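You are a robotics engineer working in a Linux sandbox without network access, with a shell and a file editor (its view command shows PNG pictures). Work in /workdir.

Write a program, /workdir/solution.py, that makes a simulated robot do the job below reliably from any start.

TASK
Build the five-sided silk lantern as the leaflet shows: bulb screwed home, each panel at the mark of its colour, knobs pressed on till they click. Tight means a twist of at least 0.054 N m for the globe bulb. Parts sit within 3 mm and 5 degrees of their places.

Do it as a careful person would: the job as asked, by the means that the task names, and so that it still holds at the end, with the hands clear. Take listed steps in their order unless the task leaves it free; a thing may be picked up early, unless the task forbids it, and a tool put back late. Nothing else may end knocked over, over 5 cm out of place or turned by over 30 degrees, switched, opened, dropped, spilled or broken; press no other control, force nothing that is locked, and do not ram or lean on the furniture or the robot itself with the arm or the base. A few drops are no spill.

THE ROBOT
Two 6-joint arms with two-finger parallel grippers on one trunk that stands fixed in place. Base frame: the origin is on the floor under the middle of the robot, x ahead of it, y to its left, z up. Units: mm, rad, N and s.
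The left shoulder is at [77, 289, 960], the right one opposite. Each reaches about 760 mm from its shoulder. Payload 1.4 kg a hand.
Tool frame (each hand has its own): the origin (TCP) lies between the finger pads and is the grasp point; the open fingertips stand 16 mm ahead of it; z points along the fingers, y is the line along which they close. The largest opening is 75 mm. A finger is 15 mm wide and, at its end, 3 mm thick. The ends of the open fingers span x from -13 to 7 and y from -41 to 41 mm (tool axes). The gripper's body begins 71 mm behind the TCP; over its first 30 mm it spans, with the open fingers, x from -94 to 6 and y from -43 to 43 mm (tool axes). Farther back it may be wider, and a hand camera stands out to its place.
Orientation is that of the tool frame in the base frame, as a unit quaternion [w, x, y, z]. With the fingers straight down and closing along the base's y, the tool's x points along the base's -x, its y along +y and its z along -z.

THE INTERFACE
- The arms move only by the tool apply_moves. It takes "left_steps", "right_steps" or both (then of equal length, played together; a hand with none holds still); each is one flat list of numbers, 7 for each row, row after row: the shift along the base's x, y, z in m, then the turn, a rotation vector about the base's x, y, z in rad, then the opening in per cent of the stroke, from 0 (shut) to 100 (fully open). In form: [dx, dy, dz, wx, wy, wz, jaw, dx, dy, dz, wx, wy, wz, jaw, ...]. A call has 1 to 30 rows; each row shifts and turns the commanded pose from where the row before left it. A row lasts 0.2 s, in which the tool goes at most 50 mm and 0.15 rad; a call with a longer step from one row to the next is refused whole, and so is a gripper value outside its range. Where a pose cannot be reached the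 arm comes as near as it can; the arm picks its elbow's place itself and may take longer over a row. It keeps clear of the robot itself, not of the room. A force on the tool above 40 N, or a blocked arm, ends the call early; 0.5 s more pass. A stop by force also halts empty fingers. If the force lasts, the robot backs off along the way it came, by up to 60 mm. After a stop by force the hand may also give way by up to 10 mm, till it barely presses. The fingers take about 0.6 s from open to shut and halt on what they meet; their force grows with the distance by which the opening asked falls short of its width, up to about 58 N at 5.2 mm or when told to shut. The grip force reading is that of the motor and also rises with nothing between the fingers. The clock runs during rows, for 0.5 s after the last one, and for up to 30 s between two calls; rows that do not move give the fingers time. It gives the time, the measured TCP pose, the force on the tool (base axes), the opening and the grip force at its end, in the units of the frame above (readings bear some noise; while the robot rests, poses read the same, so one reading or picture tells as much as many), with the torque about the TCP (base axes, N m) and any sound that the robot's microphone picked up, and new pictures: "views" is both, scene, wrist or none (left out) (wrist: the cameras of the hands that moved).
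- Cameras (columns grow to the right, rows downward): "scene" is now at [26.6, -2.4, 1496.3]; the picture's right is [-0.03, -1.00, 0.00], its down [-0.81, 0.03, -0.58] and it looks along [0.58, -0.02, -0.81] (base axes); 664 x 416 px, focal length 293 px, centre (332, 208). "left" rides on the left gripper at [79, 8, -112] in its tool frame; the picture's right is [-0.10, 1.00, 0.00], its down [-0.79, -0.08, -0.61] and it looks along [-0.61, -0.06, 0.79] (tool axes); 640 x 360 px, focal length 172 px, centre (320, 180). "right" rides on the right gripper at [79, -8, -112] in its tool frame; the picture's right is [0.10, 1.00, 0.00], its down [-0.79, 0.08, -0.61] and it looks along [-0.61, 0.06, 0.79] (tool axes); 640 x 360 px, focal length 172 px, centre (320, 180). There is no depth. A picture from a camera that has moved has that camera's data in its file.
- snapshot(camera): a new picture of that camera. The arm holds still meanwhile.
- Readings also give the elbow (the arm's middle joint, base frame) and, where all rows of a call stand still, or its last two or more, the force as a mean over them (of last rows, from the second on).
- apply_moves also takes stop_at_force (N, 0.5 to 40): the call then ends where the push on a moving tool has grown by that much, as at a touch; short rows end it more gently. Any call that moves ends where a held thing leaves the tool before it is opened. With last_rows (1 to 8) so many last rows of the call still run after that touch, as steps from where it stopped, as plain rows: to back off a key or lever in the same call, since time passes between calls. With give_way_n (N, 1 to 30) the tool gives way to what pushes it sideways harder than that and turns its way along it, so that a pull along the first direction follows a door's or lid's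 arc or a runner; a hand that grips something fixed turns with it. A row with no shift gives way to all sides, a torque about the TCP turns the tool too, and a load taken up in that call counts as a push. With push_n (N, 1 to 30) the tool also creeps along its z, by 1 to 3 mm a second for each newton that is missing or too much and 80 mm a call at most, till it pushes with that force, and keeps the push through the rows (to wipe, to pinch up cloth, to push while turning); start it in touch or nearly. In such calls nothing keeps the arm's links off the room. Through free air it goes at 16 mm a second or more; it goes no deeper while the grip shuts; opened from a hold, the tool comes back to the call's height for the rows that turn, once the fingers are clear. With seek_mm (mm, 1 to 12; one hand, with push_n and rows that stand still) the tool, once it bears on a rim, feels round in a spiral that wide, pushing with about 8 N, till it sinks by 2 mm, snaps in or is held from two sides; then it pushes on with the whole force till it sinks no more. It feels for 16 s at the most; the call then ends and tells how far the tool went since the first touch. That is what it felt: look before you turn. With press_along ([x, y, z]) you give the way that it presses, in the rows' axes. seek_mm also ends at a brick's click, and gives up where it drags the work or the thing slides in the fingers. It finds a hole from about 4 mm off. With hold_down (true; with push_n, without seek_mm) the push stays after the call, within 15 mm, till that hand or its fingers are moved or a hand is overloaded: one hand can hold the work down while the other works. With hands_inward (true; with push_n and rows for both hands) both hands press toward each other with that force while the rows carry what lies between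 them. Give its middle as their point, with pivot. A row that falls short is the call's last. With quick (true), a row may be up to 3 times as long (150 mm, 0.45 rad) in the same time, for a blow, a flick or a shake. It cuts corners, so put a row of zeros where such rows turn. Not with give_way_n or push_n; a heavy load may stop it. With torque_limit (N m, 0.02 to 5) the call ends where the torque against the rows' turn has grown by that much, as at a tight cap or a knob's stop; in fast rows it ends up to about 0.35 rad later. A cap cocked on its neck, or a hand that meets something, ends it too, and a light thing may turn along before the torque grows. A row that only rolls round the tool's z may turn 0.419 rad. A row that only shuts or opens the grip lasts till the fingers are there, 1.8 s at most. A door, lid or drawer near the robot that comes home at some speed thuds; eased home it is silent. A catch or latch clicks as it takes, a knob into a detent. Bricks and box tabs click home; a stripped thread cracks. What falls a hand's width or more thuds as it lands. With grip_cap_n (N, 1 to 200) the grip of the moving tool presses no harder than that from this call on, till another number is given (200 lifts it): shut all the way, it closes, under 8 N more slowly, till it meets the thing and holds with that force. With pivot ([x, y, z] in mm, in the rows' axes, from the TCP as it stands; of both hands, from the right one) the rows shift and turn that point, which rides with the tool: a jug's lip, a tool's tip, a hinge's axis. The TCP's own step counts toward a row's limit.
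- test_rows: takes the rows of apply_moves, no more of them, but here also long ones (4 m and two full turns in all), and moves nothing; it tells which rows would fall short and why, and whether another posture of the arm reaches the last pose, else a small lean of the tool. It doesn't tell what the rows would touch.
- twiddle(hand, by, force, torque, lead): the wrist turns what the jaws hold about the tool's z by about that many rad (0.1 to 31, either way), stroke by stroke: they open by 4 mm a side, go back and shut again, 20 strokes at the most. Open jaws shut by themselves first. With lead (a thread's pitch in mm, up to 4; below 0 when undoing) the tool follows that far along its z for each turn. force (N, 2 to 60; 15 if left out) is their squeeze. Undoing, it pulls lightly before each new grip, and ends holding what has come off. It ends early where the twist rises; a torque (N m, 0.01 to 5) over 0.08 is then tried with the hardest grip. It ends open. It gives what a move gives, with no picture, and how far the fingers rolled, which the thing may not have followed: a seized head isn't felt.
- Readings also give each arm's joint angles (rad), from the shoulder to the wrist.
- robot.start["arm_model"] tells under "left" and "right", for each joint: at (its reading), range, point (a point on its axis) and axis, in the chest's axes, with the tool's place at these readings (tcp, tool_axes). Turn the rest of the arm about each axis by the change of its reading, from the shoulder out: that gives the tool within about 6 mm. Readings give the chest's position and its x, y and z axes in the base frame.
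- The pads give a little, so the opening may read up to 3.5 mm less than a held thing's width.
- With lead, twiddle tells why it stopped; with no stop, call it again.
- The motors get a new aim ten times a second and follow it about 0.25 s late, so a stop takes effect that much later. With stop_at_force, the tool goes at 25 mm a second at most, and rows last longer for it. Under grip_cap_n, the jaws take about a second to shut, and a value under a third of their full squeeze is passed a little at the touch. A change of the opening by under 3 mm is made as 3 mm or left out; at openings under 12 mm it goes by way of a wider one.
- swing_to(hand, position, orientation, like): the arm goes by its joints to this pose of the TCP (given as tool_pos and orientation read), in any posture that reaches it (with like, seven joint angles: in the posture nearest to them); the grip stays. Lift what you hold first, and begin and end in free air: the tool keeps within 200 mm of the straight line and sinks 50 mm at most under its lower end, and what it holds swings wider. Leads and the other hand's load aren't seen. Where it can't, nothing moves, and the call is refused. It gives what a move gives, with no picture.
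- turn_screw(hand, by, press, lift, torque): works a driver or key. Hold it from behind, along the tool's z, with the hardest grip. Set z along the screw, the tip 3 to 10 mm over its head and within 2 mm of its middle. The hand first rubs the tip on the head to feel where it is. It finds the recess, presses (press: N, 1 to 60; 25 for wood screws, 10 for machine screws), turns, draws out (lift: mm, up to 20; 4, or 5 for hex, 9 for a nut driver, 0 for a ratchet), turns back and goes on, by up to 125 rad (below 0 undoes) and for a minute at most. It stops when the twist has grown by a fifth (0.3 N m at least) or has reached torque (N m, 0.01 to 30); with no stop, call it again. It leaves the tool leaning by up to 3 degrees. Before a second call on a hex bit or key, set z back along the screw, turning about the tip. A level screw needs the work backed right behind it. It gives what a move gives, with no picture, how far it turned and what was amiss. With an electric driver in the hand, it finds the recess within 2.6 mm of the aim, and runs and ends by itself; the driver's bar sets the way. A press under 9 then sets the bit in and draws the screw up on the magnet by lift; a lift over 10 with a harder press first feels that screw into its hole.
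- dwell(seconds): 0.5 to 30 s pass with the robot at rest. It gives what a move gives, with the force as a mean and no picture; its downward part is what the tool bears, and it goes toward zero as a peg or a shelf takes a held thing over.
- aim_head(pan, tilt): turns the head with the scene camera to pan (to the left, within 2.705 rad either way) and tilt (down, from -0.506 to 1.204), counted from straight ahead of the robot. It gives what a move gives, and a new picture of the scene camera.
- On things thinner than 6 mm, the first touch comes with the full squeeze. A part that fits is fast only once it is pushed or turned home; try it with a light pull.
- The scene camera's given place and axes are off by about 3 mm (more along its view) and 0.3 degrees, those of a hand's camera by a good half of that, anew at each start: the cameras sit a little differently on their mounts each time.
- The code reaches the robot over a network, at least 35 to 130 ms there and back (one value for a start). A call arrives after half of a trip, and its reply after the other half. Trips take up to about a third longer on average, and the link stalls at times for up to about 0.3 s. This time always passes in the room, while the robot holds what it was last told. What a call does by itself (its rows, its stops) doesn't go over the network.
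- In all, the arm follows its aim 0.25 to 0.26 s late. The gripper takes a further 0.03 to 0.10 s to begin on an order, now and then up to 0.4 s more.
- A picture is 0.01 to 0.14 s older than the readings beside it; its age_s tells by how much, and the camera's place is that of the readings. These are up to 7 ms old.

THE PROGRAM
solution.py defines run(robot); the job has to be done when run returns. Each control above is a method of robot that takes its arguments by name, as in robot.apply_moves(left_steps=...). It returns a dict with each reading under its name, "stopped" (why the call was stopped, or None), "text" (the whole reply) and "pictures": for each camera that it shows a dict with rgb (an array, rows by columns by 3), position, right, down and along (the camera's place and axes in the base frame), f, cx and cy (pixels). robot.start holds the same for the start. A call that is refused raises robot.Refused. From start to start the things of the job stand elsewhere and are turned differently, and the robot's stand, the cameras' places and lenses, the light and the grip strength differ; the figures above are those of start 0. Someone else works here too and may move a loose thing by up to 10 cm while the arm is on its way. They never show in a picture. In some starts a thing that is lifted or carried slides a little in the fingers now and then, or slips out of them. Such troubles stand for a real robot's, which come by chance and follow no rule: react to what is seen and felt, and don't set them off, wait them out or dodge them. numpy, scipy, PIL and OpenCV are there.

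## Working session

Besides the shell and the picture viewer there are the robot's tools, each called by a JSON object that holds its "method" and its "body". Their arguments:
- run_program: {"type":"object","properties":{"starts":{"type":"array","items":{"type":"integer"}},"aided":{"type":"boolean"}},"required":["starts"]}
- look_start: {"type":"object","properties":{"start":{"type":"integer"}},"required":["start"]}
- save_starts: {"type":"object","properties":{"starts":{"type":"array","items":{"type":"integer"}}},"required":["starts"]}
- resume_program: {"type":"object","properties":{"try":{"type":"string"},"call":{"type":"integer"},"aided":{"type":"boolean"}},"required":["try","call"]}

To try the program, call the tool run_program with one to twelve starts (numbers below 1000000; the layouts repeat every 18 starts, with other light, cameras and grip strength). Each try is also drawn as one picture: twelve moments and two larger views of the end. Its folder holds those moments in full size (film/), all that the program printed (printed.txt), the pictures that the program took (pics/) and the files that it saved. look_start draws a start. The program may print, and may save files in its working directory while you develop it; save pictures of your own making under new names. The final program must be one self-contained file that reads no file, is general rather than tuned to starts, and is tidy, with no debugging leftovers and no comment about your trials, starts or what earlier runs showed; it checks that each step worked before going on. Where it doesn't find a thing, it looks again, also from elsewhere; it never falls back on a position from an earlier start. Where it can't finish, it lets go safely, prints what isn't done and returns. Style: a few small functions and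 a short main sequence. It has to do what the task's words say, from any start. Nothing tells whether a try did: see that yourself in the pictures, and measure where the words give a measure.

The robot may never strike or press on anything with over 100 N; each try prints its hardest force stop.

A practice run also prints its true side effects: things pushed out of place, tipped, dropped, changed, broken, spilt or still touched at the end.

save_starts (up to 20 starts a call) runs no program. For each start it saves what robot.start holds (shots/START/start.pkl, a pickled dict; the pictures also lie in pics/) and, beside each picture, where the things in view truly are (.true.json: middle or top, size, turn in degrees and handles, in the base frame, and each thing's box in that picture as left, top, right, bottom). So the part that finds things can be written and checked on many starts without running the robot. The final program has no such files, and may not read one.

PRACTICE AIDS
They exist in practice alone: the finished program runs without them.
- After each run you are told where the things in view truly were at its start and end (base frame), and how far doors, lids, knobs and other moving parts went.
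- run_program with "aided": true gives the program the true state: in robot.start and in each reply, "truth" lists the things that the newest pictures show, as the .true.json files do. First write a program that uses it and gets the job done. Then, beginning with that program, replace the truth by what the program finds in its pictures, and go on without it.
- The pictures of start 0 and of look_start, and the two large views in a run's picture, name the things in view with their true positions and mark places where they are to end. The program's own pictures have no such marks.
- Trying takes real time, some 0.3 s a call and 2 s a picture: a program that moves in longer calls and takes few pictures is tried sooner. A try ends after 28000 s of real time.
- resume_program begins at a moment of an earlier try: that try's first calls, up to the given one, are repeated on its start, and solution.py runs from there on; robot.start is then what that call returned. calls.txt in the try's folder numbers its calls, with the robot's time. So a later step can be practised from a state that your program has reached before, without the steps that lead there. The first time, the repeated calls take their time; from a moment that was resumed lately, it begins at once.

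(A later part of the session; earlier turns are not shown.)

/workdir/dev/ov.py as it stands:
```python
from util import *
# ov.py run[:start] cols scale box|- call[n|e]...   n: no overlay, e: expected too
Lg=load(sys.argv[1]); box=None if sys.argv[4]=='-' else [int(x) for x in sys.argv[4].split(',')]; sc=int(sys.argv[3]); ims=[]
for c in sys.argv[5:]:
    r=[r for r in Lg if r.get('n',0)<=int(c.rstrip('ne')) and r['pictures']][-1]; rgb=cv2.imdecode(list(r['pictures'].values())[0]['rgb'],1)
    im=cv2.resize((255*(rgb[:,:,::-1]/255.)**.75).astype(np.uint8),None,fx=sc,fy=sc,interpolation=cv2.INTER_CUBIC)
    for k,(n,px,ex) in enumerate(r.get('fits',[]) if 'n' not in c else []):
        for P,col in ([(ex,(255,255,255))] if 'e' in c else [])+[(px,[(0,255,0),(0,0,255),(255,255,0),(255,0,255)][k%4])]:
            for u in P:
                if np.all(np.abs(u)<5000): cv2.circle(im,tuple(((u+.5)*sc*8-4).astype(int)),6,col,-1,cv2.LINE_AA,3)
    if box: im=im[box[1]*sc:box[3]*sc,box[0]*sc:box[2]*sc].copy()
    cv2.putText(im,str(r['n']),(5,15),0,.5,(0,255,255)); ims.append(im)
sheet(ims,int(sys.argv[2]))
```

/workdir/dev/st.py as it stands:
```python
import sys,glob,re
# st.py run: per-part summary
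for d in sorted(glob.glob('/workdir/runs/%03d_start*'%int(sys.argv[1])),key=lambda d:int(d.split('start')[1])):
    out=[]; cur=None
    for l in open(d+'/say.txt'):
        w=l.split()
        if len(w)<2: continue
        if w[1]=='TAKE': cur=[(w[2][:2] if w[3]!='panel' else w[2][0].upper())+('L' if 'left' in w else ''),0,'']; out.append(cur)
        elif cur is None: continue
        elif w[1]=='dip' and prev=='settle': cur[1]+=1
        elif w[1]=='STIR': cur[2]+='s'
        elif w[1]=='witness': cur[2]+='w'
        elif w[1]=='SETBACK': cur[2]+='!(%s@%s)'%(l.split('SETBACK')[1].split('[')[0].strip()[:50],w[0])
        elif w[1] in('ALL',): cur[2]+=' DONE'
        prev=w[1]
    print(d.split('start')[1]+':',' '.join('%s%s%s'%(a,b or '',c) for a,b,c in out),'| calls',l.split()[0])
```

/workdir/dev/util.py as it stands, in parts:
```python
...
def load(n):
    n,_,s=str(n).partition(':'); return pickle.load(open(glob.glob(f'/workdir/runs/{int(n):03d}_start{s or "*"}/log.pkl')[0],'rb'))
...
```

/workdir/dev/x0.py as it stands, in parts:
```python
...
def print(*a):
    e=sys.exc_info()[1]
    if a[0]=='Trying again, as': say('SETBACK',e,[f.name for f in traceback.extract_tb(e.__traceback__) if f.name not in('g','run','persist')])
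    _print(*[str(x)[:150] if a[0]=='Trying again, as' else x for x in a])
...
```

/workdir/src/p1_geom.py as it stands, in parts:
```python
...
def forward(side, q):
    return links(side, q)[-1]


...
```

{"method": "run_program", "body": {"starts": [2,3,6,10], "aided": true}}

```text
start 2: the program ran to its end; ended at 1090 s after 666 calls; force stops 0; side effects: ln knob3 is still touched; picture: runs/038_start2/film.png
truly, at the start (base frame, mm): lantern base middle [385.0, -187.0, 770.0], turned -173.0 degrees; grooved post middle [513.0, -349.0, 816.0], turned 180.0 degrees; blue silk panel middle [376.0, -417.0, 801.0], turned 1.0 degrees; grooved post middle [513.0, -394.0, 816.0], turned 180.0 degrees; red silk panel middle [377.0, -494.0, 801.0], turned 1.0 degrees; grooved post middle [512.0, -439.0, 816.0], turned 180.0 degrees; yellow silk panel middle [375.0, -386.0, 801.0], turned 1.0 degrees; grooved post middle [512.0, -484.0, 816.0], turned 180.0 degrees; green silk panel middle [376.0, -458.0, 801.0], turned 1.0 degrees; grooved post middle [512.0, -529.0, 816.0], turned 180.0 degrees; purple silk panel middle [378.0, -525.0, 801.0], turned 1.0 degrees; five-sided crown ring middle [462.0, 75.0, 745.0], turned -90.0 degrees; globe bulb middle [445.0, 250.0, 756.0], turned 75.0 degrees; brass ball knob middle [333.0, 23.0, 750.0], turned 107.0 degrees; brass ball knob middle [319.0, -32.0, 750.0], turned -75.0 degrees; brass ball knob middle [276.0, 38.0, 750.0], turned -139.0 degrees
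truly, at the end (base frame, mm): lantern base middle [337.0, -159.0, 770.0], turned 163.0 degrees; grooved post middle [398.0, -104.0, 832.0], turned 36.0 degrees; blue silk panel middle [359.0, -206.0, 829.0], turned 20.0 degrees; grooved post middle [399.0, -191.0, 832.0], turned -35.0 degrees; red silk panel middle [399.0, -150.0, 829.0], turned 91.0 degrees; grooved post middle [317.0, -78.0, 832.0], turned 109.0 degrees; yellow silk panel middle [357.0, -91.0, 829.0], turned -18.0 degrees; grooved post middle [316.0, -220.0, 868.0], turned -108.0 degrees; green silk panel middle [293.0, -112.0, 832.0], turned 55.0 degrees; grooved post middle [269.0, -146.0, 833.0], turned -179.0 degrees; purple silk panel middle [291.0, -181.0, 862.0], turned -60.0 degrees; five-sided crown ring middle [346.0, -155.0, 920.0], turned -125.0 degrees; globe bulb middle [340.0, -150.0, 818.0], turned 86.0 degrees; brass ball knob middle [333.0, 23.0, 750.0], turned 107.0 degrees; brass ball knob middle [319.0, -32.0, 750.0], turned -75.0 degrees; brass ball knob middle [276.0, 38.0, 750.0], turned -139.0 degrees
Trying again, as the ring is not where it was
647   [apply_moves]  heard: snap
Trying again, as the knob does not click
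Trying again, as the ring is not where it was
Trying again, as the ring is not where it was
666 SETBACK the ring is not where it was ['persist', 'set_knob', 'build_in', 'bring', 'put', 'take_aim', 'sight']

start 3: the program ran to its end; ended at 535 s after 421 calls; force stops 0; side effects: none; picture: runs/038_start3/film.png
truly, at the start (base frame, mm): lantern base middle [353.0, -152.0, 770.0], turned -94.0 degrees; grooved post middle [447.0, -340.0, 816.0], turned -179.0 degrees; blue silk panel middle [310.0, -343.0, 801.0], turned 10.0 degrees; grooved post middle [448.0, -385.0, 816.0], turned -179.0 degrees; red silk panel middle [323.0, -419.0, 801.0], turned 10.0 degrees; grooved post middle [448.0, -430.0, 816.0], turned -179.0 degrees; yellow silk panel middle [304.0, -312.0, 801.0], turned 10.0 degrees; grooved post middle [449.0, -475.0, 816.0], turned -179.0 degrees; green silk panel middle [317.0, -383.0, 801.0], turned 10.0 degrees; grooved post middle [450.0, -520.0, 816.0], turned -179.0 degrees; purple silk panel middle [329.0, -450.0, 801.0], turned 10.0 degrees; five-sided crown ring middle [414.0, 128.0, 745.0], turned -86.0 degrees; globe bulb middle [302.0, 276.0, 756.0], turned -57.0 degrees; brass ball knob middle [260.0, 10.0, 750.0], turned -53.0 degrees; brass ball knob middle [210.0, 63.0, 750.0], turned -30.0 degrees; brass ball knob middle [271.0, 195.0, 750.0], turned -84.0 degrees
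truly, at the end (base frame, mm): lantern base middle [344.0, -133.0, 770.0], turned -67.0 degrees; grooved post middle [447.0, -340.0, 816.0], turned -179.0 degrees; blue silk panel middle [310.0, -343.0, 801.0], turned 10.0 degrees; grooved post middle [448.0, -385.0, 816.0], turned -179.0 degrees; red silk panel middle [323.0, -419.0, 801.0], turned 10.0 degrees; grooved post middle [448.0, -430.0, 816.0], turned -179.0 degrees; yellow silk panel middle [304.0, -312.0, 801.0], turned 10.0 degrees; grooved post middle [449.0, -475.0, 816.0], turned -179.0 degrees; green silk panel middle [317.0, -383.0, 801.0], turned 10.0 degrees; grooved post middle [450.0, -520.0, 816.0], turned -179.0 degrees; purple silk panel middle [329.0, -450.0, 801.0], turned 10.0 degrees; five-sided crown ring middle [414.0, 128.0, 745.0], turned -86.0 degrees; globe bulb middle [416.0, -298.0, 756.0], turned -69.0 degrees; brass ball knob middle [260.0, 10.0, 750.0], turned -53.0 degrees; brass ball knob middle [210.0, 63.0, 750.0], turned -30.0 degrees; brass ball knob middle [271.0, 195.0, 750.0], turned -84.0 degrees
Trying again, as the bulb does not go in
Trying again, as the bulb does not go in
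Trying again, as the bulb is not home
421 SETBACK the bulb is not where it was ['persist', 'set_bulb', 'build_in', 'bring', 'take', 'close_in', 'sight']

start 6: the program ran to its end; ended at 1010 s after 505 calls; force stops 0; side effects: ln crown is still touched; picture: runs/038_start6/film.png
truly, at the start (base frame, mm): lantern base middle [321.0, -136.0, 770.0], turned 111.0 degrees; grooved post middle [449.0, -342.0, 816.0], turned 172.0 degrees; blue silk panel middle [309.0, -394.0, 801.0], turned -7.0 degrees; grooved post middle [442.0, -386.0, 816.0], turned 172.0 degrees; red silk panel middle [300.0, -470.0, 801.0], turned -7.0 degrees; grooved post middle [436.0, -431.0, 816.0], turned 172.0 degrees; yellow silk panel middle [313.0, -362.0, 801.0], turned -7.0 degrees; grooved post middle [430.0, -476.0, 816.0], turned 172.0 degrees; green silk panel middle [304.0, -434.0, 801.0], turned -7.0 degrees; grooved post middle [424.0, -520.0, 816.0], turned 172.0 degrees; purple silk panel middle [297.0, -501.0, 801.0], turned -7.0 degrees; five-sided crown ring middle [420.0, 119.0, 745.0], turned -88.0 degrees; globe bulb middle [292.0, 283.0, 757.0], turned 178.0 degrees; brass ball knob middle [221.0, 34.0, 750.0], turned 27.0 degrees; brass ball knob middle [264.0, 59.0, 750.0], turned -60.0 degrees; brass ball knob middle [206.0, 137.0, 750.0], turned 35.0 degrees
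truly, at the end (base frame, mm): lantern base middle [320.0, -132.0, 770.0], turned 94.0 degrees; grooved post middle [385.0, -84.0, 832.0], turned 40.0 degrees; blue silk panel middle [285.0, -168.0, 829.0], turned -49.0 degrees; grooved post middle [392.0, -169.0, 832.0], turned -32.0 degrees; red silk panel middle [352.0, -185.0, 829.0], turned 22.0 degrees; grooved post middle [303.0, -64.0, 832.0], turned 113.0 degrees; yellow silk panel middle [389.0, -127.0, 829.0], turned 94.0 degrees; grooved post middle [313.0, -201.0, 832.0], turned -104.0 degrees; green silk panel middle [344.0, -74.0, 829.0], turned -13.0 degrees; grooved post middle [258.0, -136.0, 832.0], turned -176.0 degrees; purple silk panel middle [280.0, -101.0, 829.0], turned 58.0 degrees; five-sided crown ring middle [386.0, -371.0, 888.0], turned -149.0 degrees; globe bulb middle [330.0, -131.0, 818.0], turned 116.0 degrees; brass ball knob middle [221.0, 34.0, 750.0], turned 27.0 degrees; brass ball knob middle [264.0, 59.0, 750.0], turned -60.0 degrees; brass ball knob middle [206.0, 137.0, 750.0], turned 35.0 degrees
Trying again, as the base is not where it was
Trying again, as the base is nowhere to be seen
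Trying again, as the ring slipped
505 SETBACK the ring slipped ['persist', 'set_ring', 'build_in', 'bring', 'put', 'check_hold']

start 10: the program ran to its end; ended at 965 s after 593 calls; force stops 0; side effects: none; picture: runs/038_start10/film.png
truly, at the start (base frame, mm): lantern base middle [450.0, -13.0, 770.0], turned -90.0 degrees; grooved post middle [502.0, -164.0, 816.0], turned 173.0 degrees; blue silk panel middle [352.0, -230.0, 801.0], turned 16.0 degrees; grooved post middle [497.0, -208.0, 816.0], turned 173.0 degrees; red silk panel middle [373.0, -304.0, 801.0], turned 16.0 degrees; grooved post middle [491.0, -253.0, 816.0], turned 173.0 degrees; yellow silk panel middle [343.0, -200.0, 801.0], turned 16.0 degrees; grooved post middle [486.0, -298.0, 816.0], turned 173.0 degrees; green silk panel middle [363.0, -269.0, 801.0], turned 16.0 degrees; grooved post middle [481.0, -342.0, 816.0], turned 173.0 degrees; purple silk panel middle [381.0, -334.0, 801.0], turned 16.0 degrees; five-sided crown ring middle [467.0, 236.0, 745.0], turned -89.0 degrees; globe bulb middle [392.0, 357.0, 756.0], turned -100.0 degrees; brass ball knob middle [311.0, 77.0, 750.0], turned -146.0 degrees; brass ball knob middle [334.0, 134.0, 750.0], turned 155.0 degrees; brass ball knob middle [323.0, 251.0, 750.0], turned 176.0 degrees
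truly, at the end (base frame, mm): lantern base middle [352.0, -58.0, 770.0], turned -111.0 degrees; grooved post middle [388.0, 2.0, 832.0], turned 52.0 degrees; blue silk panel middle [400.0, -40.0, 829.0], turned 105.0 degrees; grooved post middle [410.0, -80.0, 832.0], turned -21.0 degrees; red silk panel middle [346.0, 4.0, 829.0], turned -3.0 degrees; grooved post middle [303.0, 6.0, 832.0], turned 125.0 degrees; yellow silk panel middle [289.0, -34.0, 829.0], turned 69.0 degrees; grooved post middle [339.0, -126.0, 832.0], turned -93.0 degrees; grooved post middle [273.0, -73.0, 832.0], turned -163.0 degrees; purple silk panel middle [375.0, -104.0, 829.0], turned 33.0 degrees; five-sided crown ring middle [351.0, -57.0, 890.0], turned -111.0 degrees; globe bulb middle [343.0, -54.0, 818.0], turned 142.0 degrees; brass ball knob middle [311.0, 77.0, 750.0], turned -146.0 degrees; brass ball knob middle [273.0, -73.0, 905.0], turned -29.0 degrees; brass ball knob middle [322.0, 252.0, 750.0], turned 176.0 degrees; brass ball knob middle [261.0, 181.0, 750.0], turned 112.0 degrees
517   [apply_moves] stopped in row 3 (left hand): the held thing left the tool; the commanded pose is now the measured one stopped in row 3 (left hand): the held thing left the tool; the commanded pos
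Trying again, as the left arm was stopped: stopped in row 3 (left hand): the held thing left the tool; the commanded pose is now the measured one
546   [apply_moves]  heard: snap
552   [apply_moves] stopped in row 6 (left hand): the held thing left the tool; the commanded pose is now the measured one stopped in row 6 (left hand): the held thing left the tool; the commanded pos
Trying again, as the left arm was stopped: stopped in row 6 (left hand): the held thing left the tool; the commanded pose is now the measured one
585   [apply_moves]  heard: snap
Trying again, as the knob does not click
593   [apply_moves] stopped in row 3 (right hand): the held thing left the tool; the commanded pose is now the measured one stopped in row 3 (right hand): the held thing left the tool; the commanded p
593 SETBACK the right arm was stopped: stopped in row 3 (right hand): the held thing left the tool; the commanded pose is now the measured one ['persist', 'back_off', 'withdraw', 'glide', 'follow', 'f
```

```bash
cd /workdir; python dev/st.py 38; grep -h calibrate runs/038*/say.txt
```

```text
2: buL1 po1 po1 po1 po1 po1 Y4ssssssw B2sss G3w R1 P1 ri!(the ring is not where it was@577) riL1 kn1!(the knob does not click@653)!(the ring is not where it was@658)!(the ring is not where it was@662)!(the ring is not where it was@666) | calls 666
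3: buL25!(the bulb does not go in@192)!(the bulb does not go in@341)!(the bulb is not home@417) bu!(the bulb is not where it was@421) | calls 421
6: buL1 po1 po1 po3w po1 po1 Y1 B1 G1 R1 P1 ri!(the base is not where it was@484)!(the base is nowhere to be seen@501)!(the ring slipped@503)!(the ring slipped@505) | calls 505
10: buL1 po1 po1 po1 po1 po1 Y1 B2 G1 R1 P1 riL2 knL!(the left arm was stopped: stopped in row 3 (left h@517) knL1!(the left arm was stopped: stopped in row 6 (left h@552) kn1!(the knob does not click@591)!(the right arm was stopped: stopped in row 3 (right@593) | calls 593
7   calibrate left 57 0.55 [-1.8 -1.9 3.0 0.0 0.0 0.0]
10   calibrate right 84 0.81 [2.3 0.9 0.8 0.0 0.0 -0.0]
7   calibrate left 86 0.83 [1.4 0.1 -0.7 0.1 0.0 -0.0]
10   calibrate right 97 0.93 [0.3 0.3 -0.0 0.0 0.0 -0.0]
7   calibrate left 89 0.86 [0.0 -0.1 -0.7 -0.0 0.0 -0.0]
10   calibrate right 99 0.95 [-2.9 -2.6 -1.2 0.1 -0.0 -0.0]
7   calibrate left 90 0.87 [0.5 0.7 1.7 0.0 0.0 -0.1]
10   calibrate right 101 0.97 [4.0 0.5 -3.1 0.0 0.0 -0.0]
```

```bash
cd /workdir; sed -n '/TAKE ring/,$p' runs/038_start10/say.txt | cut -c1-150 | grep -v "settle\|CHECK" | head -130
```

```text
466 TAKE ring left cost 0.3 lean 10 10 [456.9 239.4 740.3]
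469     l see ring 276/0.95 [-5.1 3.1 -8.2 0.7 1.2 -0.3] 
471     l see ring 263/0.95 [-0.1 -1.5 -0.0 0.1 -0.1 -0.1] 
474   gripped 33.7 [0.7 0.0 -0.5 -0.0 0.1 -0.0] F [-1.2 -0.5 1.1]
476     l held ring 242/0.93 [0.0 -0.4 -0.1 -0.0 0.0 -0.0] 
478     l see base 212/0.82 [1.9 -1.4 4.6 -0.4 -0.0 1.3] 
478     l held ring 215/0.83 [0.2 0.0 -0.4 -0.1 0.2 0.0] 
480    glide [-0.6 0.3 19.9 0.7 0.1 0.1] F [0.0 -2.2 0.7] o 33.7
481     l see base 170/0.67 [-2.3 -1.8 1.1 -0.1 0.0 -0.4] 
481     l held ring 225/0.87 [0.0 0.1 -0.2 -0.1 0.1 -0.0] 
487    dip [-1.8 -1.7 17.0 0.3 0.3 -0.3] F [0.8 2.2 1.2] o 33.7
489    dip [-2.1 -2.3 16.7 0.3 0.4 -0.3] F [0.6 1.9 5.0] o 33.7
492    dip [-2.3 -1.1 19.3 0.5 0.1 -0.1] F [0.2 -1.2 -0.5] o 33.7
493    glide [-1.2 3.0 21.8 0.6 0.1 -0.1] F [-1.7 -1.7 -1.2] o 33.7
494     l see base 178/0.70 [0.3 0.6 0.5 0.0 0.0 0.0] 
494     l held ring 220/0.85 [-0.3 -0.6 1.3 0.6 -0.1 0.1] 
498    dip [1.3 0.3 12.4 0.7 -0.2 0.0] F [0.1 -0.1 -0.7] o 33.7
499    dip [1.4 1.0 5.5 1.5 -0.3 -0.0] F [-1.4 -0.0 0.1] o 33.7
500    glide [-0.5 0.7 -1.8 0.2 0.3 0.0] F [0.4 -2.8 2.6] o 33.7
501    bear [-0.5 1.0 -2.0 0.1 0.2 -0.0] F [0.1 -1.8 3.2] o 33.7
502    bear [-0.9 1.1 -1.6 0.0 0.3 -0.0] F [0.1 -2.2 1.3] o 33.7
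505     l see base 435/0.72 [0.0 -0.7 0.0 -0.1 0.4 0.0] 
505     l see ring 245/0.91 [-1.2 0.0 -1.8 -0.3 -0.1 -0.2] 
505    truth ring [7.9 0.2 150.0] y-90 t0;
506 TAKE knob left cost 0.6 lean 10 10 [321.0 255.0 740.3]
508     l see knob 36/0.78 [-2.4 -4.1 0.4 -0.0 0.0 -0.1] 
511     l see knob 35/0.78 [-0.5 -0.4 0.4 -0.0 0.0 -0.0] 
516   gripped 17.0 [0.3 0.0 -2.5 0.0 0.1 0.0] F [-0.3 0.5 5.4]
517   [apply_moves] stopped in row 3 (left hand): the held thing left the tool; the commanded pose is now the measured one stopped in row 3 (left hand
517 SETBACK the left arm was stopped: stopped in row 3 (left hand): the held thing left the tool; the commanded pose is now the measured one ['set_kno
519 TAKE knob left cost 0.6 lean 10 10 [277.6 326.8 740.1]
521     l see knob 40/0.89 [-0.6 7.3 0.5 0.1 0.1 0.1] 
525     l see knob 39/0.87 [-0.2 0.2 -0.1 0.0 0.0 0.0] 
528   gripped 17.3 [-0.3 0.0 -2.7 0.0 0.1 0.0] F [-0.1 0.5 0.4]
530     l held knob 31/0.74 [0.9 -0.3 0.0 0.0 -0.0 0.0] 
532     l see ring 141/0.67 [-0.7 6.0 -0.9 0.1 0.0 -0.0] 
532     l held knob 27/0.66 [-0.6 -0.5 -0.0 0.0 -0.0 0.0] 
534    glide [-2.4 -0.5 11.1 -0.2 0.7 0.0] F [2.0 0.6 1.0] o 17.3
535     l see ring 108/0.71 [-3.3 -0.2 -0.1 -0.4 0.4 -0.3] 
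535     l held knob 26/0.62 [0.7 0.4 0.0 -0.0 0.0 0.0] 
541    dip [-0.1 -0.2 4.0 -0.1 1.4 -0.0] F [-0.8 -0.7 1.4] o 17.0
542    dip [1.1 0.0 3.5 -0.0 1.3 -0.0] F [-0.1 0.6 3.9] o 17.0
543    glide [1.4 -0.3 3.5 0.0 -0.5 -0.1] F [2.7 -0.6 4.0] o 17.0
544    bear [1.8 -0.1 3.0 0.1 -1.0 -0.1] F [1.5 0.1 9.7] o 17.0
545    bear [1.8 0.1 2.7 0.2 -0.9 -0.1] F [0.5 -0.2 11.8] o 17.0
546   [apply_moves]  heard: snap
546    bear [2.0 0.1 1.4 0.2 -1.0 -0.1] F [0.1 -0.1 15.1] o 17.0
547    bear [2.3 0.5 1.2 0.3 -1.4 -0.0] F [-0.3 -0.1 20.2] o 17.0
548    bear [2.4 0.5 1.1 0.3 -1.4 -0.0] F [-0.7 -0.2 22.6] o 17.0
549    bear [0.8 0.4 -1.6 0.3 -0.9 -0.0] F [-1.0 -0.2 25.8] o 17.0
550    bear [1.5 0.5 -4.5 0.3 -0.9 -0.0] F [-0.6 -0.4 28.8] o 17.0
551    bear [1.8 0.8 -4.6 0.4 -1.0 -0.0] F [-2.3 -0.5 31.1] o 17.0
552   [apply_moves] stopped in row 6 (left hand): the held thing left the tool; the commanded pose is now the measured one stopped in row 6 (left hand
552 SETBACK the left arm was stopped: stopped in row 6 (left hand): the held thing left the tool; the commanded pose is now the measured one ['set_kno
555 TAKE knob right cost 0.5 lean 0 1 [332.3 137.3 740.4]
558     r see knob 25/0.76 [7.8 2.4 4.2 0.5 -0.2 -0.3] 
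560     r see knob 31/0.66 [-0.7 1.0 1.4 0.1 -0.1 0.0] 
566   gripped 17.0 [-0.6 0.0 9.3 0.0 -0.1 0.0] F [-0.7 -1.8 -0.0]
567    glide [-84.5 98.9 -122.9 0.2 -2.7 -155.6] F [-0.4 -0.1 -1.2] o 17.0
568     r held knob 28/0.74 [0.0 0.0 -0.0 -0.0 0.0 -0.0] 
570     r see ring 202/0.90 [-3.7 -0.6 -6.6 0.4 0.8 0.4] 
570     r held knob 29/0.74 [0.0 0.1 -0.0 -0.0 0.0 -0.0] 
571    glide [1.0 -0.2 11.2 0.2 -0.5 -0.8] F [0.8 -0.1 -0.3] o 17.0
572     r see ring 176/0.89 [-0.6 1.1 -0.1 0.0 0.2 -0.0] 
572     r held knob 27/0.69 [0.2 -0.0 0.0 0.0 0.0 0.0] 
580    dip [0.4 1.9 5.9 0.6 -0.1 -0.3] F [-0.3 -0.4 0.2] o 17.0
581    dip [-0.1 0.8 -0.1 -0.1 0.1 -0.4] F [-1.3 -0.4 1.7] o 17.0
582    glide [-0.1 1.1 0.4 0.9 -0.1 -0.4] F [1.0 0.3 3.6] o 17.0
583    bear [0.1 -0.0 -1.1 1.2 -0.2 -0.4] F [0.5 1.2 11.2] o 17.0
584    bear [-0.1 -0.6 -1.3 1.1 -0.2 -0.3] F [0.4 0.5 13.8] o 17.0
585   [apply_moves]  heard: snap
585    bear [-0.7 -1.6 -2.8 0.9 -0.2 -0.3] F [0.4 0.1 17.1] o 17.0
586    bear [-0.8 -2.5 -3.6 0.7 -0.2 -0.3] F [0.6 0.9 21.6] o 17.0
587    bear [-1.4 -3.9 -5.6 0.3 -0.1 -0.2] F [0.3 0.5 24.5] o 16.7
588    bear [-1.6 -5.1 -8.1 -0.1 0.0 -0.1] F [0.0 0.7 27.5] o 16.7
589    bear [-1.7 -5.4 -8.5 -0.1 0.0 -0.2] F [-0.2 1.1 31.4] o 16.7
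590    bear [-1.8 -5.6 -9.2 -0.1 -0.0 -0.2] F [0.4 1.4 36.6] o 16.7
591    bear [-1.6 -0.6 -1.3 1.6 -0.1 -0.2] F [0.4 -0.1 4.7] o 17.0
591 SETBACK the knob does not click ['set_knob', 'build_in', 'press']
593   [apply_moves] stopped in row 3 (right hand): the held thing left the tool; the commanded pose is now the measured one stopped in row 3 (right ha
593 SETBACK the right arm was stopped: stopped in row 3 (right hand): the held thing left the tool; the commanded pose is now the measured one ['persi
```

```bash
cd /workdir/dev; cat > t.py <<'E'
from util import *
L=load('38:10')
for r in L:
    n=r.get('n',0)
    if (511<=n<=518) and 'left_tool_pos' in r: print(n,r['left_tool_pos'],r['left_wrist_force'],r['left_opening'],r['left_grip_force'],r.get('kw'))
    if (557<=n<=567) and 'right_tool_pos' in r: print(n,r['right_tool_pos'],r['right_wrist_force'],r['right_opening'],r['right_grip_force'],r.get('kw'), 'follow' in r and forward(-1,r['follow']['goal'][-1])[:3,3])
    if n in (511,560,568,530): print(n,[(t['centre'],t['tilt']) for t in r['truth'] if 'knob' in t['name']],r['refit'][-1]['pose'][:3,3],r['cam'][:3,3])
    if n in (517,552): print(r['text'][-400:])
E
python t.py; python ov.py 38:10 3 4 260,100,380,220 511 530 535 560 568 572
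```

```text
511 [([311.0, 77.0, 750.0], 0), ([334.0, 134.0, 750.0], 0), ([323.0, 251.0, 750.0], 0)] [319.04 251.39 740.68] [258.63 161.63 896.55]
512 [317.0, 246.4, 765.5] [-0.6, -0.1, 0.4] 33.7 0.0 {}
513 [317.0, 247.4, 764.5] [0.6, -0.6, 0.3] 33.7 0.0 {}
514 [317.0, 246.3, 764.5] [-0.1, 0.5, 0.7] 33.7 0.0 {}
515 [318.6, 245.8, 764.2] [-0.3, 0.8, 1.0] 33.7 0.0 {}
516 [318.3, 246.0, 764.3] [-0.7, 0.5, 6.0] 17.0 55.6 {'grip_cap_n': 200}
517 [320.6, 243.8, 793.5] [0.7, 0.3, -0.5] 0.0 42.2 {}
.0
right_joint angles: [-0.733, -0.01, 0.0, 1.784, 1.318, 1.571, -0.75]
right_elbow: [73.0, -311.9, 1224.1]
left joints allow a turn about the tool's z of: [3.491, -0.873]
chest position: [-0.1, 0.1, 960.0]
chest axes: [[1.0, 0.0, 0.0], [0.0, 1.0, 0.0], [0.0, 0.0, 1.0]]
head pan, tilt: [0.0, 1.0]
stopped in row 3 (left hand): the held thing left the tool; the commanded pose is now the measured one
518 [320.0, 244.6, 793.7] [0.5, 0.1, 0.2] 0.0 42.7 {'hand': 'left', 'position': [320.72284723150506, 244.3733925079431, 793.5004296704196], 'orientation': [np.float64(0.05087663594917598), np.float64(-0.486467347016953), np.float64(0.8700639115759337), np.float64(0.06123624722309843)], 'like': [0.15861973540376015, 0.3045007778071349, 0.0, 2.2657723224106006, 0.5673297783297908, 1.7301425042572403, 1.1779326136358474]}
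530 [([311.0, 77.0, 750.0], 0), ([334.0, 134.0, 750.0], 0), ([322.0, 252.0, 750.0], 0)] [280.15 332.48 781.23] [261.55 431.78 898.95]
0
right_joint angles: [-0.733, -0.009, 0.0, 1.784, 1.318, 1.571, -0.749]
right_elbow: [73.0, -311.9, 1224.1]
left joints allow a turn about the tool's z of: [1.92, -2.269]
chest position: [-0.1, 0.1, 960.0]
chest axes: [[1.0, 0.0, 0.0], [0.0, 1.0, 0.0], [0.0, 0.0, 1.0]]
head pan, tilt: [0.0, 1.0]
stopped in row 6 (left hand): the held thing left the tool; the commanded pose is now the measured one
557 [317.1, 148.2, 813.3] [-0.9, -3.1, -0.3] 34.0 0.0 {} [321.9  146.48 815.07]
559 [329.4, 147.9, 798.3] [0.2, 1.0, 0.2] 34.0 0.0 {} [329.58 148.21 802.31]
560 [([311.0, 77.0, 750.0], 0), ([334.0, 134.0, 750.0], 0), ([322.0, 252.0, 750.0], 0)] [335.04 139.35 741.7 ] [406.84 108.27 907.6 ]
561 [330.4, 150.9, 766.7] [-0.2, 0.1, 2.2] 34.0 0.1 {} [328.89 149.33 765.58]
562 [328.0, 144.4, 766.4] [-1.0, -2.1, 0.2] 34.0 0.1 {} [328.84 149.22 766.63]
563 [330.8, 150.5, 772.3] [-0.9, -2.1, 0.8] 34.0 0.0 {} [328.83 149.23 766.51]
564 [329.0, 147.4, 772.4] [0.5, 0.0, 0.6] 34.0 0.0 {} [328.8  149.16 772.16]
565 [329.6, 147.2, 774.5] [-1.9, -2.1, -0.5] 34.0 0.1 {} [328.8  149.16 772.48]
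566 [330.0, 147.6, 774.6] [-0.2, -1.9, 0.1] 17.0 54.4 {'grip_cap_n': 200} False
567 [329.5, 144.5, 803.8] [-0.3, 0.3, -1.2] 17.0 55.2 {} [328.87 147.9  814.69]
568 [([311.0, 77.0, 750.0], 0), ([332.0, 129.0, 778.0], 2), ([322.0, 252.0, 750.0], 0)] [333.71 134.02 769.98] [408.93 108.69 912.18]
```

View /workdir/tmp/a.png

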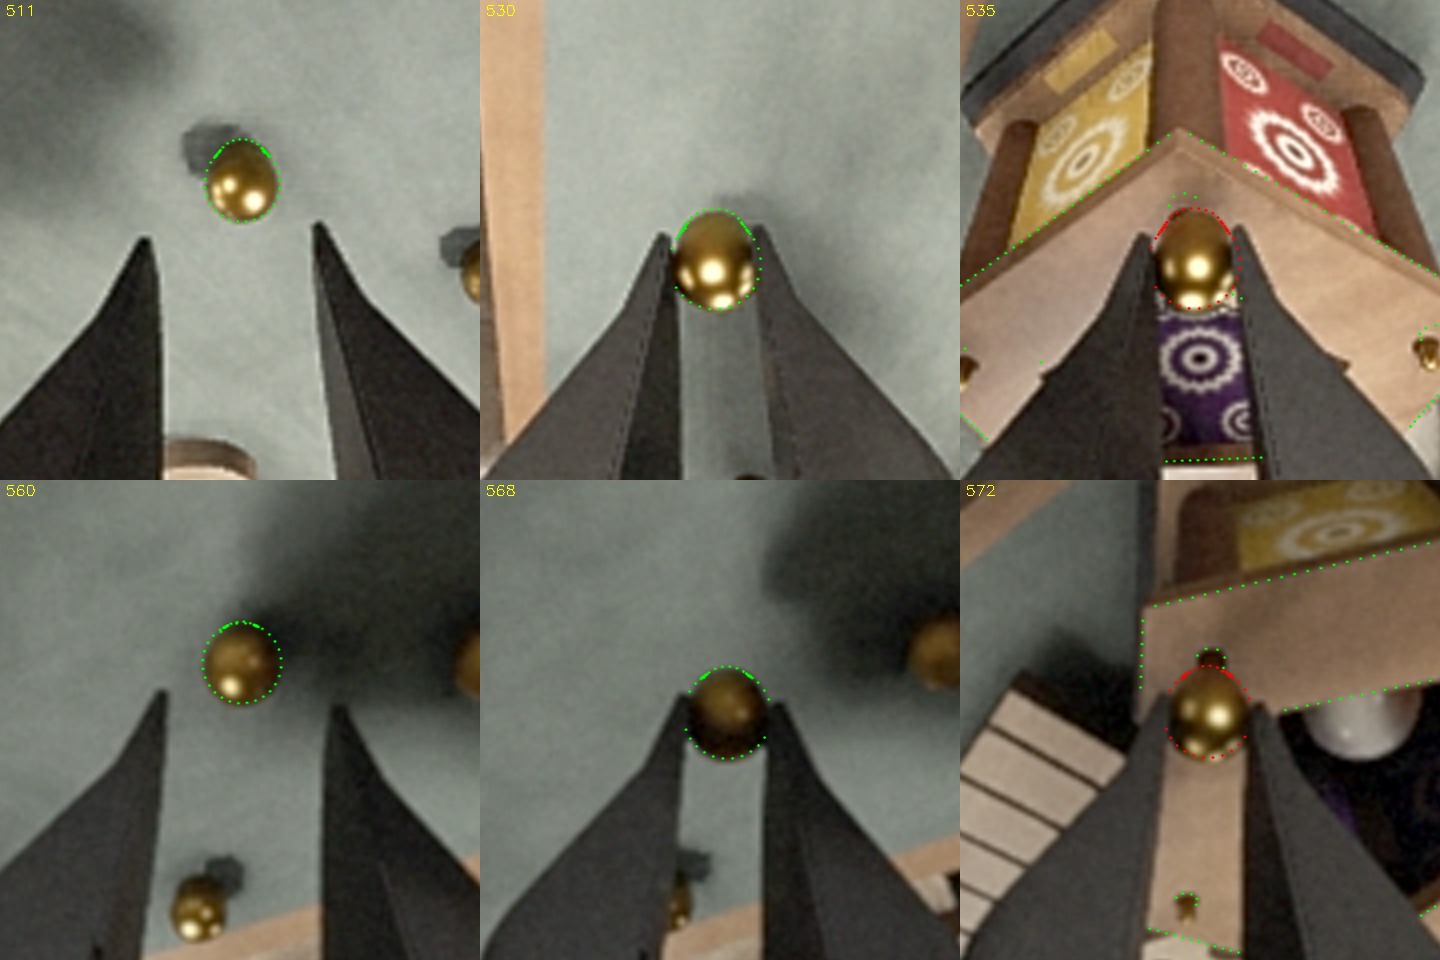

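```bash
cd /workdir/dev; cat > t.py <<'E'
from util import *
L=load('38:10')
for r in L:
    n=r.get('n',0)
    if 'follow' in r and (559<=n<=567 or 512<=n<=515):
        f=r['follow']; print(n,'want',(1e3*(f['goal'][-1]-f['q0'])).round(),'got',(1e3*(f['q']-f['q0'])).round(),'lead0',(1e3*(f['aim0']-f['q0'])).round(),'lead',(1e3*(f['aim']-f['q'])).round(),f['force'])
print(f['q'])
E
python t.py; cd ..; sed -n '/TAKE ring/,$p' runs/038_start6/say.txt | cut -c1-150 | grep -v "settle\|CHECK" | head -30;  sed -n '/TAKE ring/,$p' runs/038_start2/say.txt | cut -c1-150 | grep -v "settle\|CHECK" | head -70
```

```text
512 want [ -22.  115.   34. -150.   -1.  -25.] got [ -20.  118.   36. -152.    1.  -28.] lead0 [  5.  16.   8. -10.  -4. -11.] lead [-7. 17.  6. -8. -7. -8.] [-0.6 -0.1  0.4]
513 want [-3.  0.  0. -5. -2.  3.] got [-5.  3.  1. -3. -2. -0.] lead0 [-7. 17.  6. -8. -7. -8.] lead [-4. 14.  5. -9. -7.  8.] [ 0.6 -0.6  0.3]
514 want [ 2.  0.  0. -5. -0.  3.] got [ 0.  0. -1.  0. -1.  0.] lead0 [-4. 14.  5. -9. -7.  8.] lead [  6.  13.   6. -14.  -7.  11.] [-0.1  0.5  0.7]
515 want [ 2.  0.  0. -5.  0.  3.] got [ 0.  0.  1. -7.  1.  5.] lead0 [  6.  13.   6. -14.  -7.  11.] lead [  8.  13.   5. -10.  -7.   9.] [-0.3  0.8  1. ]
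559 want [-20.  21.   4. -40.  -1. -22.] got [-18.  38. -15. -30.  -1. -16.] lead0 [ -1.  12.  -8.   3.  -9. -24.] lead [ -7.   0.  26. -19.  -8. -19.] [0.2 1.  0.2]
561 want [   0.   27.   79. -117.    1.   -4.] got [  0.  49.  31. -85.  -0.   0.] lead0 [ -7.   0.  26. -19.  -8. -19.] lead [ -7.  -7.  64. -45.  -8. -17.] [-0.2  0.1  2.2]
562 want [ 0.  0.  0. 10.  1. -4.] got [ 0. -0.  1. 28.  2. -0.] lead0 [ -7.  -7.  64. -45.  -8. -17.] lead [ -7.  -7.  15. -10.   3. -17.] [-1.  -2.1  0.2]
563 want [  0.   0.   0. -18.  -1.  -4.] got [  0.   0. -24.   0.  -0.   0.] lead0 [ -7.  -7.  15. -10.   3. -17.] lead [ -7.  -7.  38. -29.  -6. -17.] [-0.9 -2.1  0.8]
564 want [ 0.  0.  0. 10. -1. -4.] got [ 0. -0. -0. 16. -2. -0.] lead0 [ -7.  -7.  38. -29.  -6. -17.] lead [ -7.  -7.  16.   1.  -5. -17.] [0.5 0.  0.6]
565 want [ 0.  0.  0. -5.  1. -4.] got [-0.  0. -9.  9.  2.  0.] lead0 [ -7.  -7.  16.   1.  -5. -17.] lead [ -6.  -7.  24. -21.   4. -17.] [-1.9 -2.1 -0.5]
567 want [  0. -38. -86. 124.   0.   0.] got [  -2.   -6. -105.  135.   -0.   -2.] lead0 [ -6.  -7.  24. -19.   4. -17.] lead [ -4. -50.   2.  -3.   4. -11.] [-0.3  0.3 -1.2]
[ 1.11  1.18  0.7   1.25  1.57 -1.52]
464 TAKE ring right cost 0.1 lean 0 0 [411.9 119.8 739.5]
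466     r see ring 255/0.93 [0.9 2.1 6.9 0.3 0.1 0.0] 
472     r see ring 255/0.93 [0.4 0.1 -0.2 0.0 0.1 0.0] 
474   gripped 34.1 [0.5 0.0 1.0 0.0 0.4 -0.0] F [-0.1 -0.6 2.9]
476     r held ring 225/0.84 [0.9 -0.3 0.4 0.4 0.3 -0.2] 
478     r see base 157/0.51 [-3.1 -0.6 -3.2 -0.2 0.6 -0.3] 
478     r held ring 226/0.85 [0.1 0.1 0.0 0.1 -0.1 0.1] 
483    glide [1.6 2.6 20.6 0.5 -0.2 0.1] F [-0.4 0.7 -0.2] o 34.1
484     r see base 107/0.42 [-0.2 1.6 0.5 0.1 0.0 0.1] BAD
484 SETBACK the base is not where it was ['set_ring', 'build_in', 'bring', 'put', 'enter', 'take_aim', 'sight']
486    glide [1.9 2.7 21.7 0.5 -0.3 0.1] F [1.1 0.8 -1.6] o 34.1
501 SETBACK the base is nowhere to be seen ['search']
503     r held ring 88/0.35 [-4.6 2.2 -2.2 -2.5 3.8 2.1] BAD
503 SETBACK the ring slipped ['set_ring', 'build_in', 'bring', 'put', 'check_hold']
505     r held ring 88/0.35 [-5.4 2.0 -1.5 -2.1 2.4 2.2] BAD
505 SETBACK the ring slipped ['persist', 'set_ring', 'build_in', 'bring', 'put', 'check_hold']
571 TAKE ring right cost 0.2 lean 10 10 [458.6 78.3 740.6]
573     r see ring 268/0.94 [-7.8 3.4 -1.5 0.1 0.1 0.1] 
577     r see ring 31/0.11 [0.2 1.9 1.6 0.2 -0.2 -0.5] BAD
577 SETBACK the ring is not where it was ['set_ring', 'build_in', 'bring', 'take', 'close_in', 'sight']
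581 TAKE ring left cost 0.3 lean 20 20 [459.9 135.1 741.0]
583     l see ring 283/0.99 [-4.3 1.2 -3.5 0.5 0.6 0.3] 
586     l see ring 275/0.99 [-0.1 -1.1 -0.2 0.0 -0.1 -0.2] 
589   gripped 34.0 [-0.9 -0.0 -0.8 0.0 -0.2 -0.0] F [-1.3 0.2 0.2]
591     l held ring 242/0.88 [-0.0 0.3 -0.5 0.1 0.1 -0.1] 
593     l see base 203/0.66 [2.5 -0.6 4.6 -0.4 -0.1 0.4] 
593     l held ring 207/0.76 [-0.0 -0.0 -0.1 -0.1 -0.1 0.0] 
595    glide [-0.3 0.3 20.7 0.6 0.1 0.0] F [0.1 -3.6 1.1] o 34.0
596     l see base 146/0.62 [-2.4 -1.8 2.0 -0.2 -0.0 -0.3] 
596     l held ring 207/0.76 [-0.2 -0.1 -0.3 0.3 -0.4 -0.1] 
604    dip [-0.3 1.7 16.1 0.7 -0.0 -0.1] F [-0.4 0.5 -0.8] o 34.0
605    dip [-0.3 2.3 11.1 1.3 -0.0 -0.1] F [-0.6 0.5 -1.1] o 34.0
606    glide [-0.8 0.5 -0.6 0.2 0.1 -0.0] F [0.6 -2.9 2.4] o 34.0
607    bear [-0.8 0.8 -1.2 0.2 0.1 -0.0] F [0.4 -1.6 2.6] o 34.0
608    bear [-0.9 0.6 -0.6 0.1 0.2 -0.0] F [0.1 0.0 -1.0] o 34.0
611     l see base 428/0.71 [0.1 0.4 0.1 0.0 0.1 -0.1] 
611     l see ring 236/0.89 [-0.4 -0.6 -1.5 -0.4 -0.1 -0.3] 
611    truth ring [3.7 7.4 150.0] y-18 t0;
612 TAKE knob right cost 0.5 lean 0 0 [315.2 145.5 740.2]
615     r see knob 34/0.76 [-4.8 0.8 0.9 0.0 -0.0 0.2] 
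620     r see knob 34/0.76 [-2.4 2.0 0.9 0.1 -0.0 0.2] 
624   gripped 17.6 [0.8 0.0 0.4 0.0 0.1 0.0] F [-1.4 -3.0 1.0]
626     r held knob 27/0.64 [0.5 0.0 0.0 -0.0 0.0 0.0] 
628     r see ring 201/0.91 [1.7 -3.8 -2.4 -0.5 0.6 -0.3] 
628     r held knob 27/0.64 [0.1 0.0 0.0 -0.0 -0.0 0.0] 
633    glide [-1.2 1.8 10.0 -0.3 0.0 -0.1] F [0.5 -0.3 0.7] o 17.6
634     r see ring 166/0.86 [0.1 -0.3 0.0 0.0 -0.1 -0.0] 
634     r held knob 28/0.68 [0.1 -0.1 -0.0 0.0 0.0 -0.0] 
642    dip [-0.3 0.6 1.9 -1.6 -0.0 -0.2] F [-0.4 -0.6 0.9] o 17.6
643    dip [-2.3 2.1 -1.1 -2.4 0.5 -0.3] F [1.7 -1.3 7.6] o 17.6
644    glide [-1.2 1.5 -0.8 0.3 0.2 -0.3] F [-0.1 1.0 3.7] o 17.6
645    bear [-0.3 1.5 -1.5 0.8 -0.1 -0.3] F [0.8 0.2 10.5] o 17.6
646    bear [-0.3 1.4 -2.0 0.7 -0.1 -0.3] F [0.3 -0.0 14.0] o 17.6
647   [apply_moves]  heard: snap
647    bear [0.2 0.3 -3.1 0.6 -0.2 -0.3] F [0.3 0.1 17.6] o 17.6
648    bear [0.4 0.3 -3.3 0.7 -0.3 -0.3] F [0.8 -0.7 21.4] o 17.6
649    bear [0.4 -1.4 -6.1 0.3 -0.3 -0.2] F [0.7 -0.8 24.4] o 17.6
650    bear [0.7 -1.7 -7.7 0.0 -0.4 -0.3] F [0.1 -0.8 26.2] o 17.8
651    bear [0.8 0.2 -8.2 0.4 -0.4 -0.3] F [-0.3 -1.1 30.0] o 17.8
652    bear [0.7 1.1 -8.8 0.7 -0.4 -0.3] F [0.5 -1.6 34.2] o 17.6
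653    bear [-1.0 4.8 -2.9 2.0 0.1 -0.3] F [0.2 -1.2 2.9] o 17.6
653 SETBACK the knob does not click ['set_knob', 'build_in', 'press']
655    glide [-0.2 5.9 8.1 0.5 -0.1 -0.3] F [-0.4 -0.6 -2.9] o 17.6
656     r held knob 31/0.76 [-0.8 -0.2 -0.0 0.0 -0.0 -0.0] 
658     r see ring 50/0.23 [-0.5 -1.5 -0.2 -0.1 0.1 -0.1] BAD
658 SETBACK the ring is not where it was ['set_knob', 'build_in', 'bring', 'put', 'take_aim', 'sight']
660     r held knob 30/0.71 [-0.2 -0.0 -0.0 0.0 -0.0 -0.0] 
662     r see ring 43/0.19 [-2.7 -1.8 -0.9 -0.2 0.3 0.1] BAD
662 SETBACK the ring is not where it was ['set_knob', 'build_in', 'bring', 'put', 'take_aim', 'sight']
664     r held knob 27/0.64 [-0.0 0.0 -0.0 -0.0 -0.0 0.0] 
666     r see ring 43/0.19 [-3.5 -2.3 -4.4 -0.2 1.0 -0.0] BAD
666 SETBACK the ring is not where it was ['persist', 'set_knob', 'build_in', 'bring', 'put', 'take_aim', 'sight']
```

```bash
cd /workdir/dev; python ov.py 38:6 2 2 110,0,530,260 478 484 503e; sed -n '/^486/,/^503/p' ../runs/038_start6/calls.txt | tr '\n' ';' | cut -c1-600; echo; cd ..; sed -n '/TAKE bulb/,$p' runs/038_start3/say.txt | cut -c1-150 | grep -v "CHECK" | head -50
```

```text
486 825.0 s apply_moves;487 828.4 s apply_moves;488 829.5 s aim_head;489 854.3 s apply_moves;490 854.4 s snapshot;491 881.0 s apply_moves;492 881.1 s snapshot;493 907.2 s apply_moves;494 907.3 s snapshot;495 929.9 s apply_moves;496 933.7 s apply_moves;497 933.8 s snapshot;498 960.1 s apply_moves;499 960.2 s snapshot;500 986.5 s apply_moves;501 986.6 s snapshot;502 1008.3 s apply_moves;503 1008.4 s snapshot;

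26 TAKE bulb left cost 0.7 lean 20 50 [316.1 253.6 745.6]
29     l see bulb 36/0.97 [15.6 -8.5 0.8 -0.1 -0.5 -1.5] 
31     l see bulb 59/0.98 [2.6 2.2 0.8 -0.0 -0.3 3.8] 
36   gripped 39.4 [-1.0 0.0 -2.3 0.0 0.1 0.0] F [-0.1 0.2 0.5]
38     l held bulb 37/0.90 [-0.5 -0.1 2.1 0.0 0.6 0.0] 
40     l see base 171/0.86 [-2.6 -3.1 -2.4 0.9 1.0 -0.5] 
40     l held bulb 30/0.73 [-0.1 -0.3 1.3 0.1 0.5 0.0] 
44    glide [0.3 2.0 14.2 0.3 -0.3 -0.0] F [-0.2 2.1 0.3] o 39.4
45     l see base 178/0.94 [-0.3 -0.9 0.7 0.4 0.8 -0.2] 
45     l held bulb 36/0.88 [-0.1 -0.2 1.3 0.0 0.5 0.0] 
49    settle [-0.2 -1.8 12.4 -1.4 0.0 0.1] F [0.5 1.9 0.4] o 39.4
50    dip [-0.2 -0.0 7.7 -0.8 0.0 0.1] F [-0.8 1.8 0.3] o 39.4
53    dip [-2.6 2.5 5.3 -0.1 1.1 0.0] F [0.8 2.5 3.3] o 39.4
56    dip [-2.1 2.5 9.5 -0.3 1.3 -0.0] F [0.7 -1.1 -1.1] o 39.4
57    glide [0.4 1.2 11.9 0.2 0.1 0.1] F [-0.5 1.8 0.1] o 39.4
58     l see base 186/0.96 [-0.1 -0.5 0.3 0.2 0.3 -0.0] 
58     l held bulb 30/0.73 [-0.8 0.3 -0.1 -0.1 -0.2 -0.0] 
65    settle [1.5 -2.9 12.2 -1.2 -0.2 0.1] F [0.3 0.1 0.1] o 39.4
68    dip [1.3 -1.0 8.2 -0.6 -0.1 0.0] F [-0.5 2.1 1.8] o 39.4
71    dip [-1.7 0.5 7.4 -0.1 1.3 0.0] F [0.2 2.5 4.3] o 39.4
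74    dip [-1.9 0.3 10.1 -0.3 1.5 0.0] F [1.3 -1.7 -0.1] o 39.4
75    glide [1.4 0.7 10.1 0.2 -0.0 0.1] F [0.2 -0.4 -1.2] o 39.4
76    glide [0.4 0.4 34.0 0.2 -0.2 0.2] F [-0.1 0.0 0.0] o 39.4
77     l see base 172/0.91 [0.6 0.3 0.9 0.0 0.1 0.0] 
77     l held bulb 30/0.73 [-0.3 -0.2 1.3 0.0 0.4 0.0] 
77    settle [-1.0 0.4 32.0 0.2 0.1 0.0] F [-0.1 0.0 0.0] o 39.4
78    glide [-0.9 -1.4 16.8 -0.3 0.0 0.0] F [-0.2 0.9 0.6] o 39.4
79     l see base 178/0.95 [-0.5 1.1 -1.4 0.2 0.3 -0.0] 
79     l held bulb 33/0.80 [-0.2 -0.0 0.9 -0.0 0.3 -0.0] 
80    settle [-1.6 -3.8 16.2 -1.0 0.1 0.0] F [0.3 -0.2 0.5] o 39.4
81    dip [-2.1 -0.9 7.8 -0.2 0.4 0.0] F [0.8 1.3 1.8] o 39.4
83    dip [-4.5 0.2 7.5 0.2 1.5 -0.0] F [-0.8 2.9 3.8] o 39.4
86    dip [-4.7 -0.8 10.0 -0.1 1.7 -0.0] F [1.1 -2.6 -0.8] o 39.4
87    glide [-1.1 1.9 9.5 0.8 0.7 0.2] F [0.4 -1.3 -0.8] o 39.4
88     l see base 189/0.97 [0.3 -1.7 1.3 -0.2 -0.0 -0.1] 
88     l held bulb 30/0.73 [-0.3 0.0 0.1 -0.0 -0.0 -0.0] 
89    settle [1.4 0.4 8.6 0.1 0.3 0.0] F [0.2 0.3 -0.7] o 39.4
90    dip [1.7 -0.2 7.4 -0.1 0.2 -0.0] F [0.2 2.4 0.1] o 39.4
92    dip [-0.1 0.7 6.4 0.2 1.0 -0.0] F [0.3 2.0 3.6] o 39.4
95    dip [-0.2 0.8 10.1 0.1 1.7 -0.2] F [-0.5 -1.5 -0.9] o 39.4
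96    glide [0.8 -1.0 14.2 -0.1 0.3 0.3] F [0.1 -1.4 -0.6] o 39.4
97     l see base 183/0.95 [-0.1 0.8 -0.2 0.1 0.2 0.1] 
97     l held bulb 29/0.71 [-0.5 -0.1 1.0 0.0 0.2 0.0] 
100    settle [0.4 -3.4 12.5 -0.9 -0.0 -0.0] F [-0.3 0.0 -2.1] o 39.4
103    dip [-0.0 -1.6 8.0 -0.3 0.2 -0.0] F [-0.2 2.9 2.5] o 39.4
106    dip [-3.9 0.6 7.3 0.4 1.9 -0.1] F [1.4 1.6 3.9] o 39.4
107    dip [-4.1 0.4 10.2 0.2 2.2 -0.2] F [0.2 -0.9 1.2] o 39.4
108    glide [-1.0 1.9 9.8 0.7 0.8 -0.1] F [0.4 -0.6 0.1] o 39.4
109    glide [1.3 -0.2 35.8 0.0 -0.3 0.4] F [0.0 -0.2 -1.6] o 39.4
110     l see base 187/0.92 [0.1 0.4 0.2 0.0 0.1 0.0] 
```

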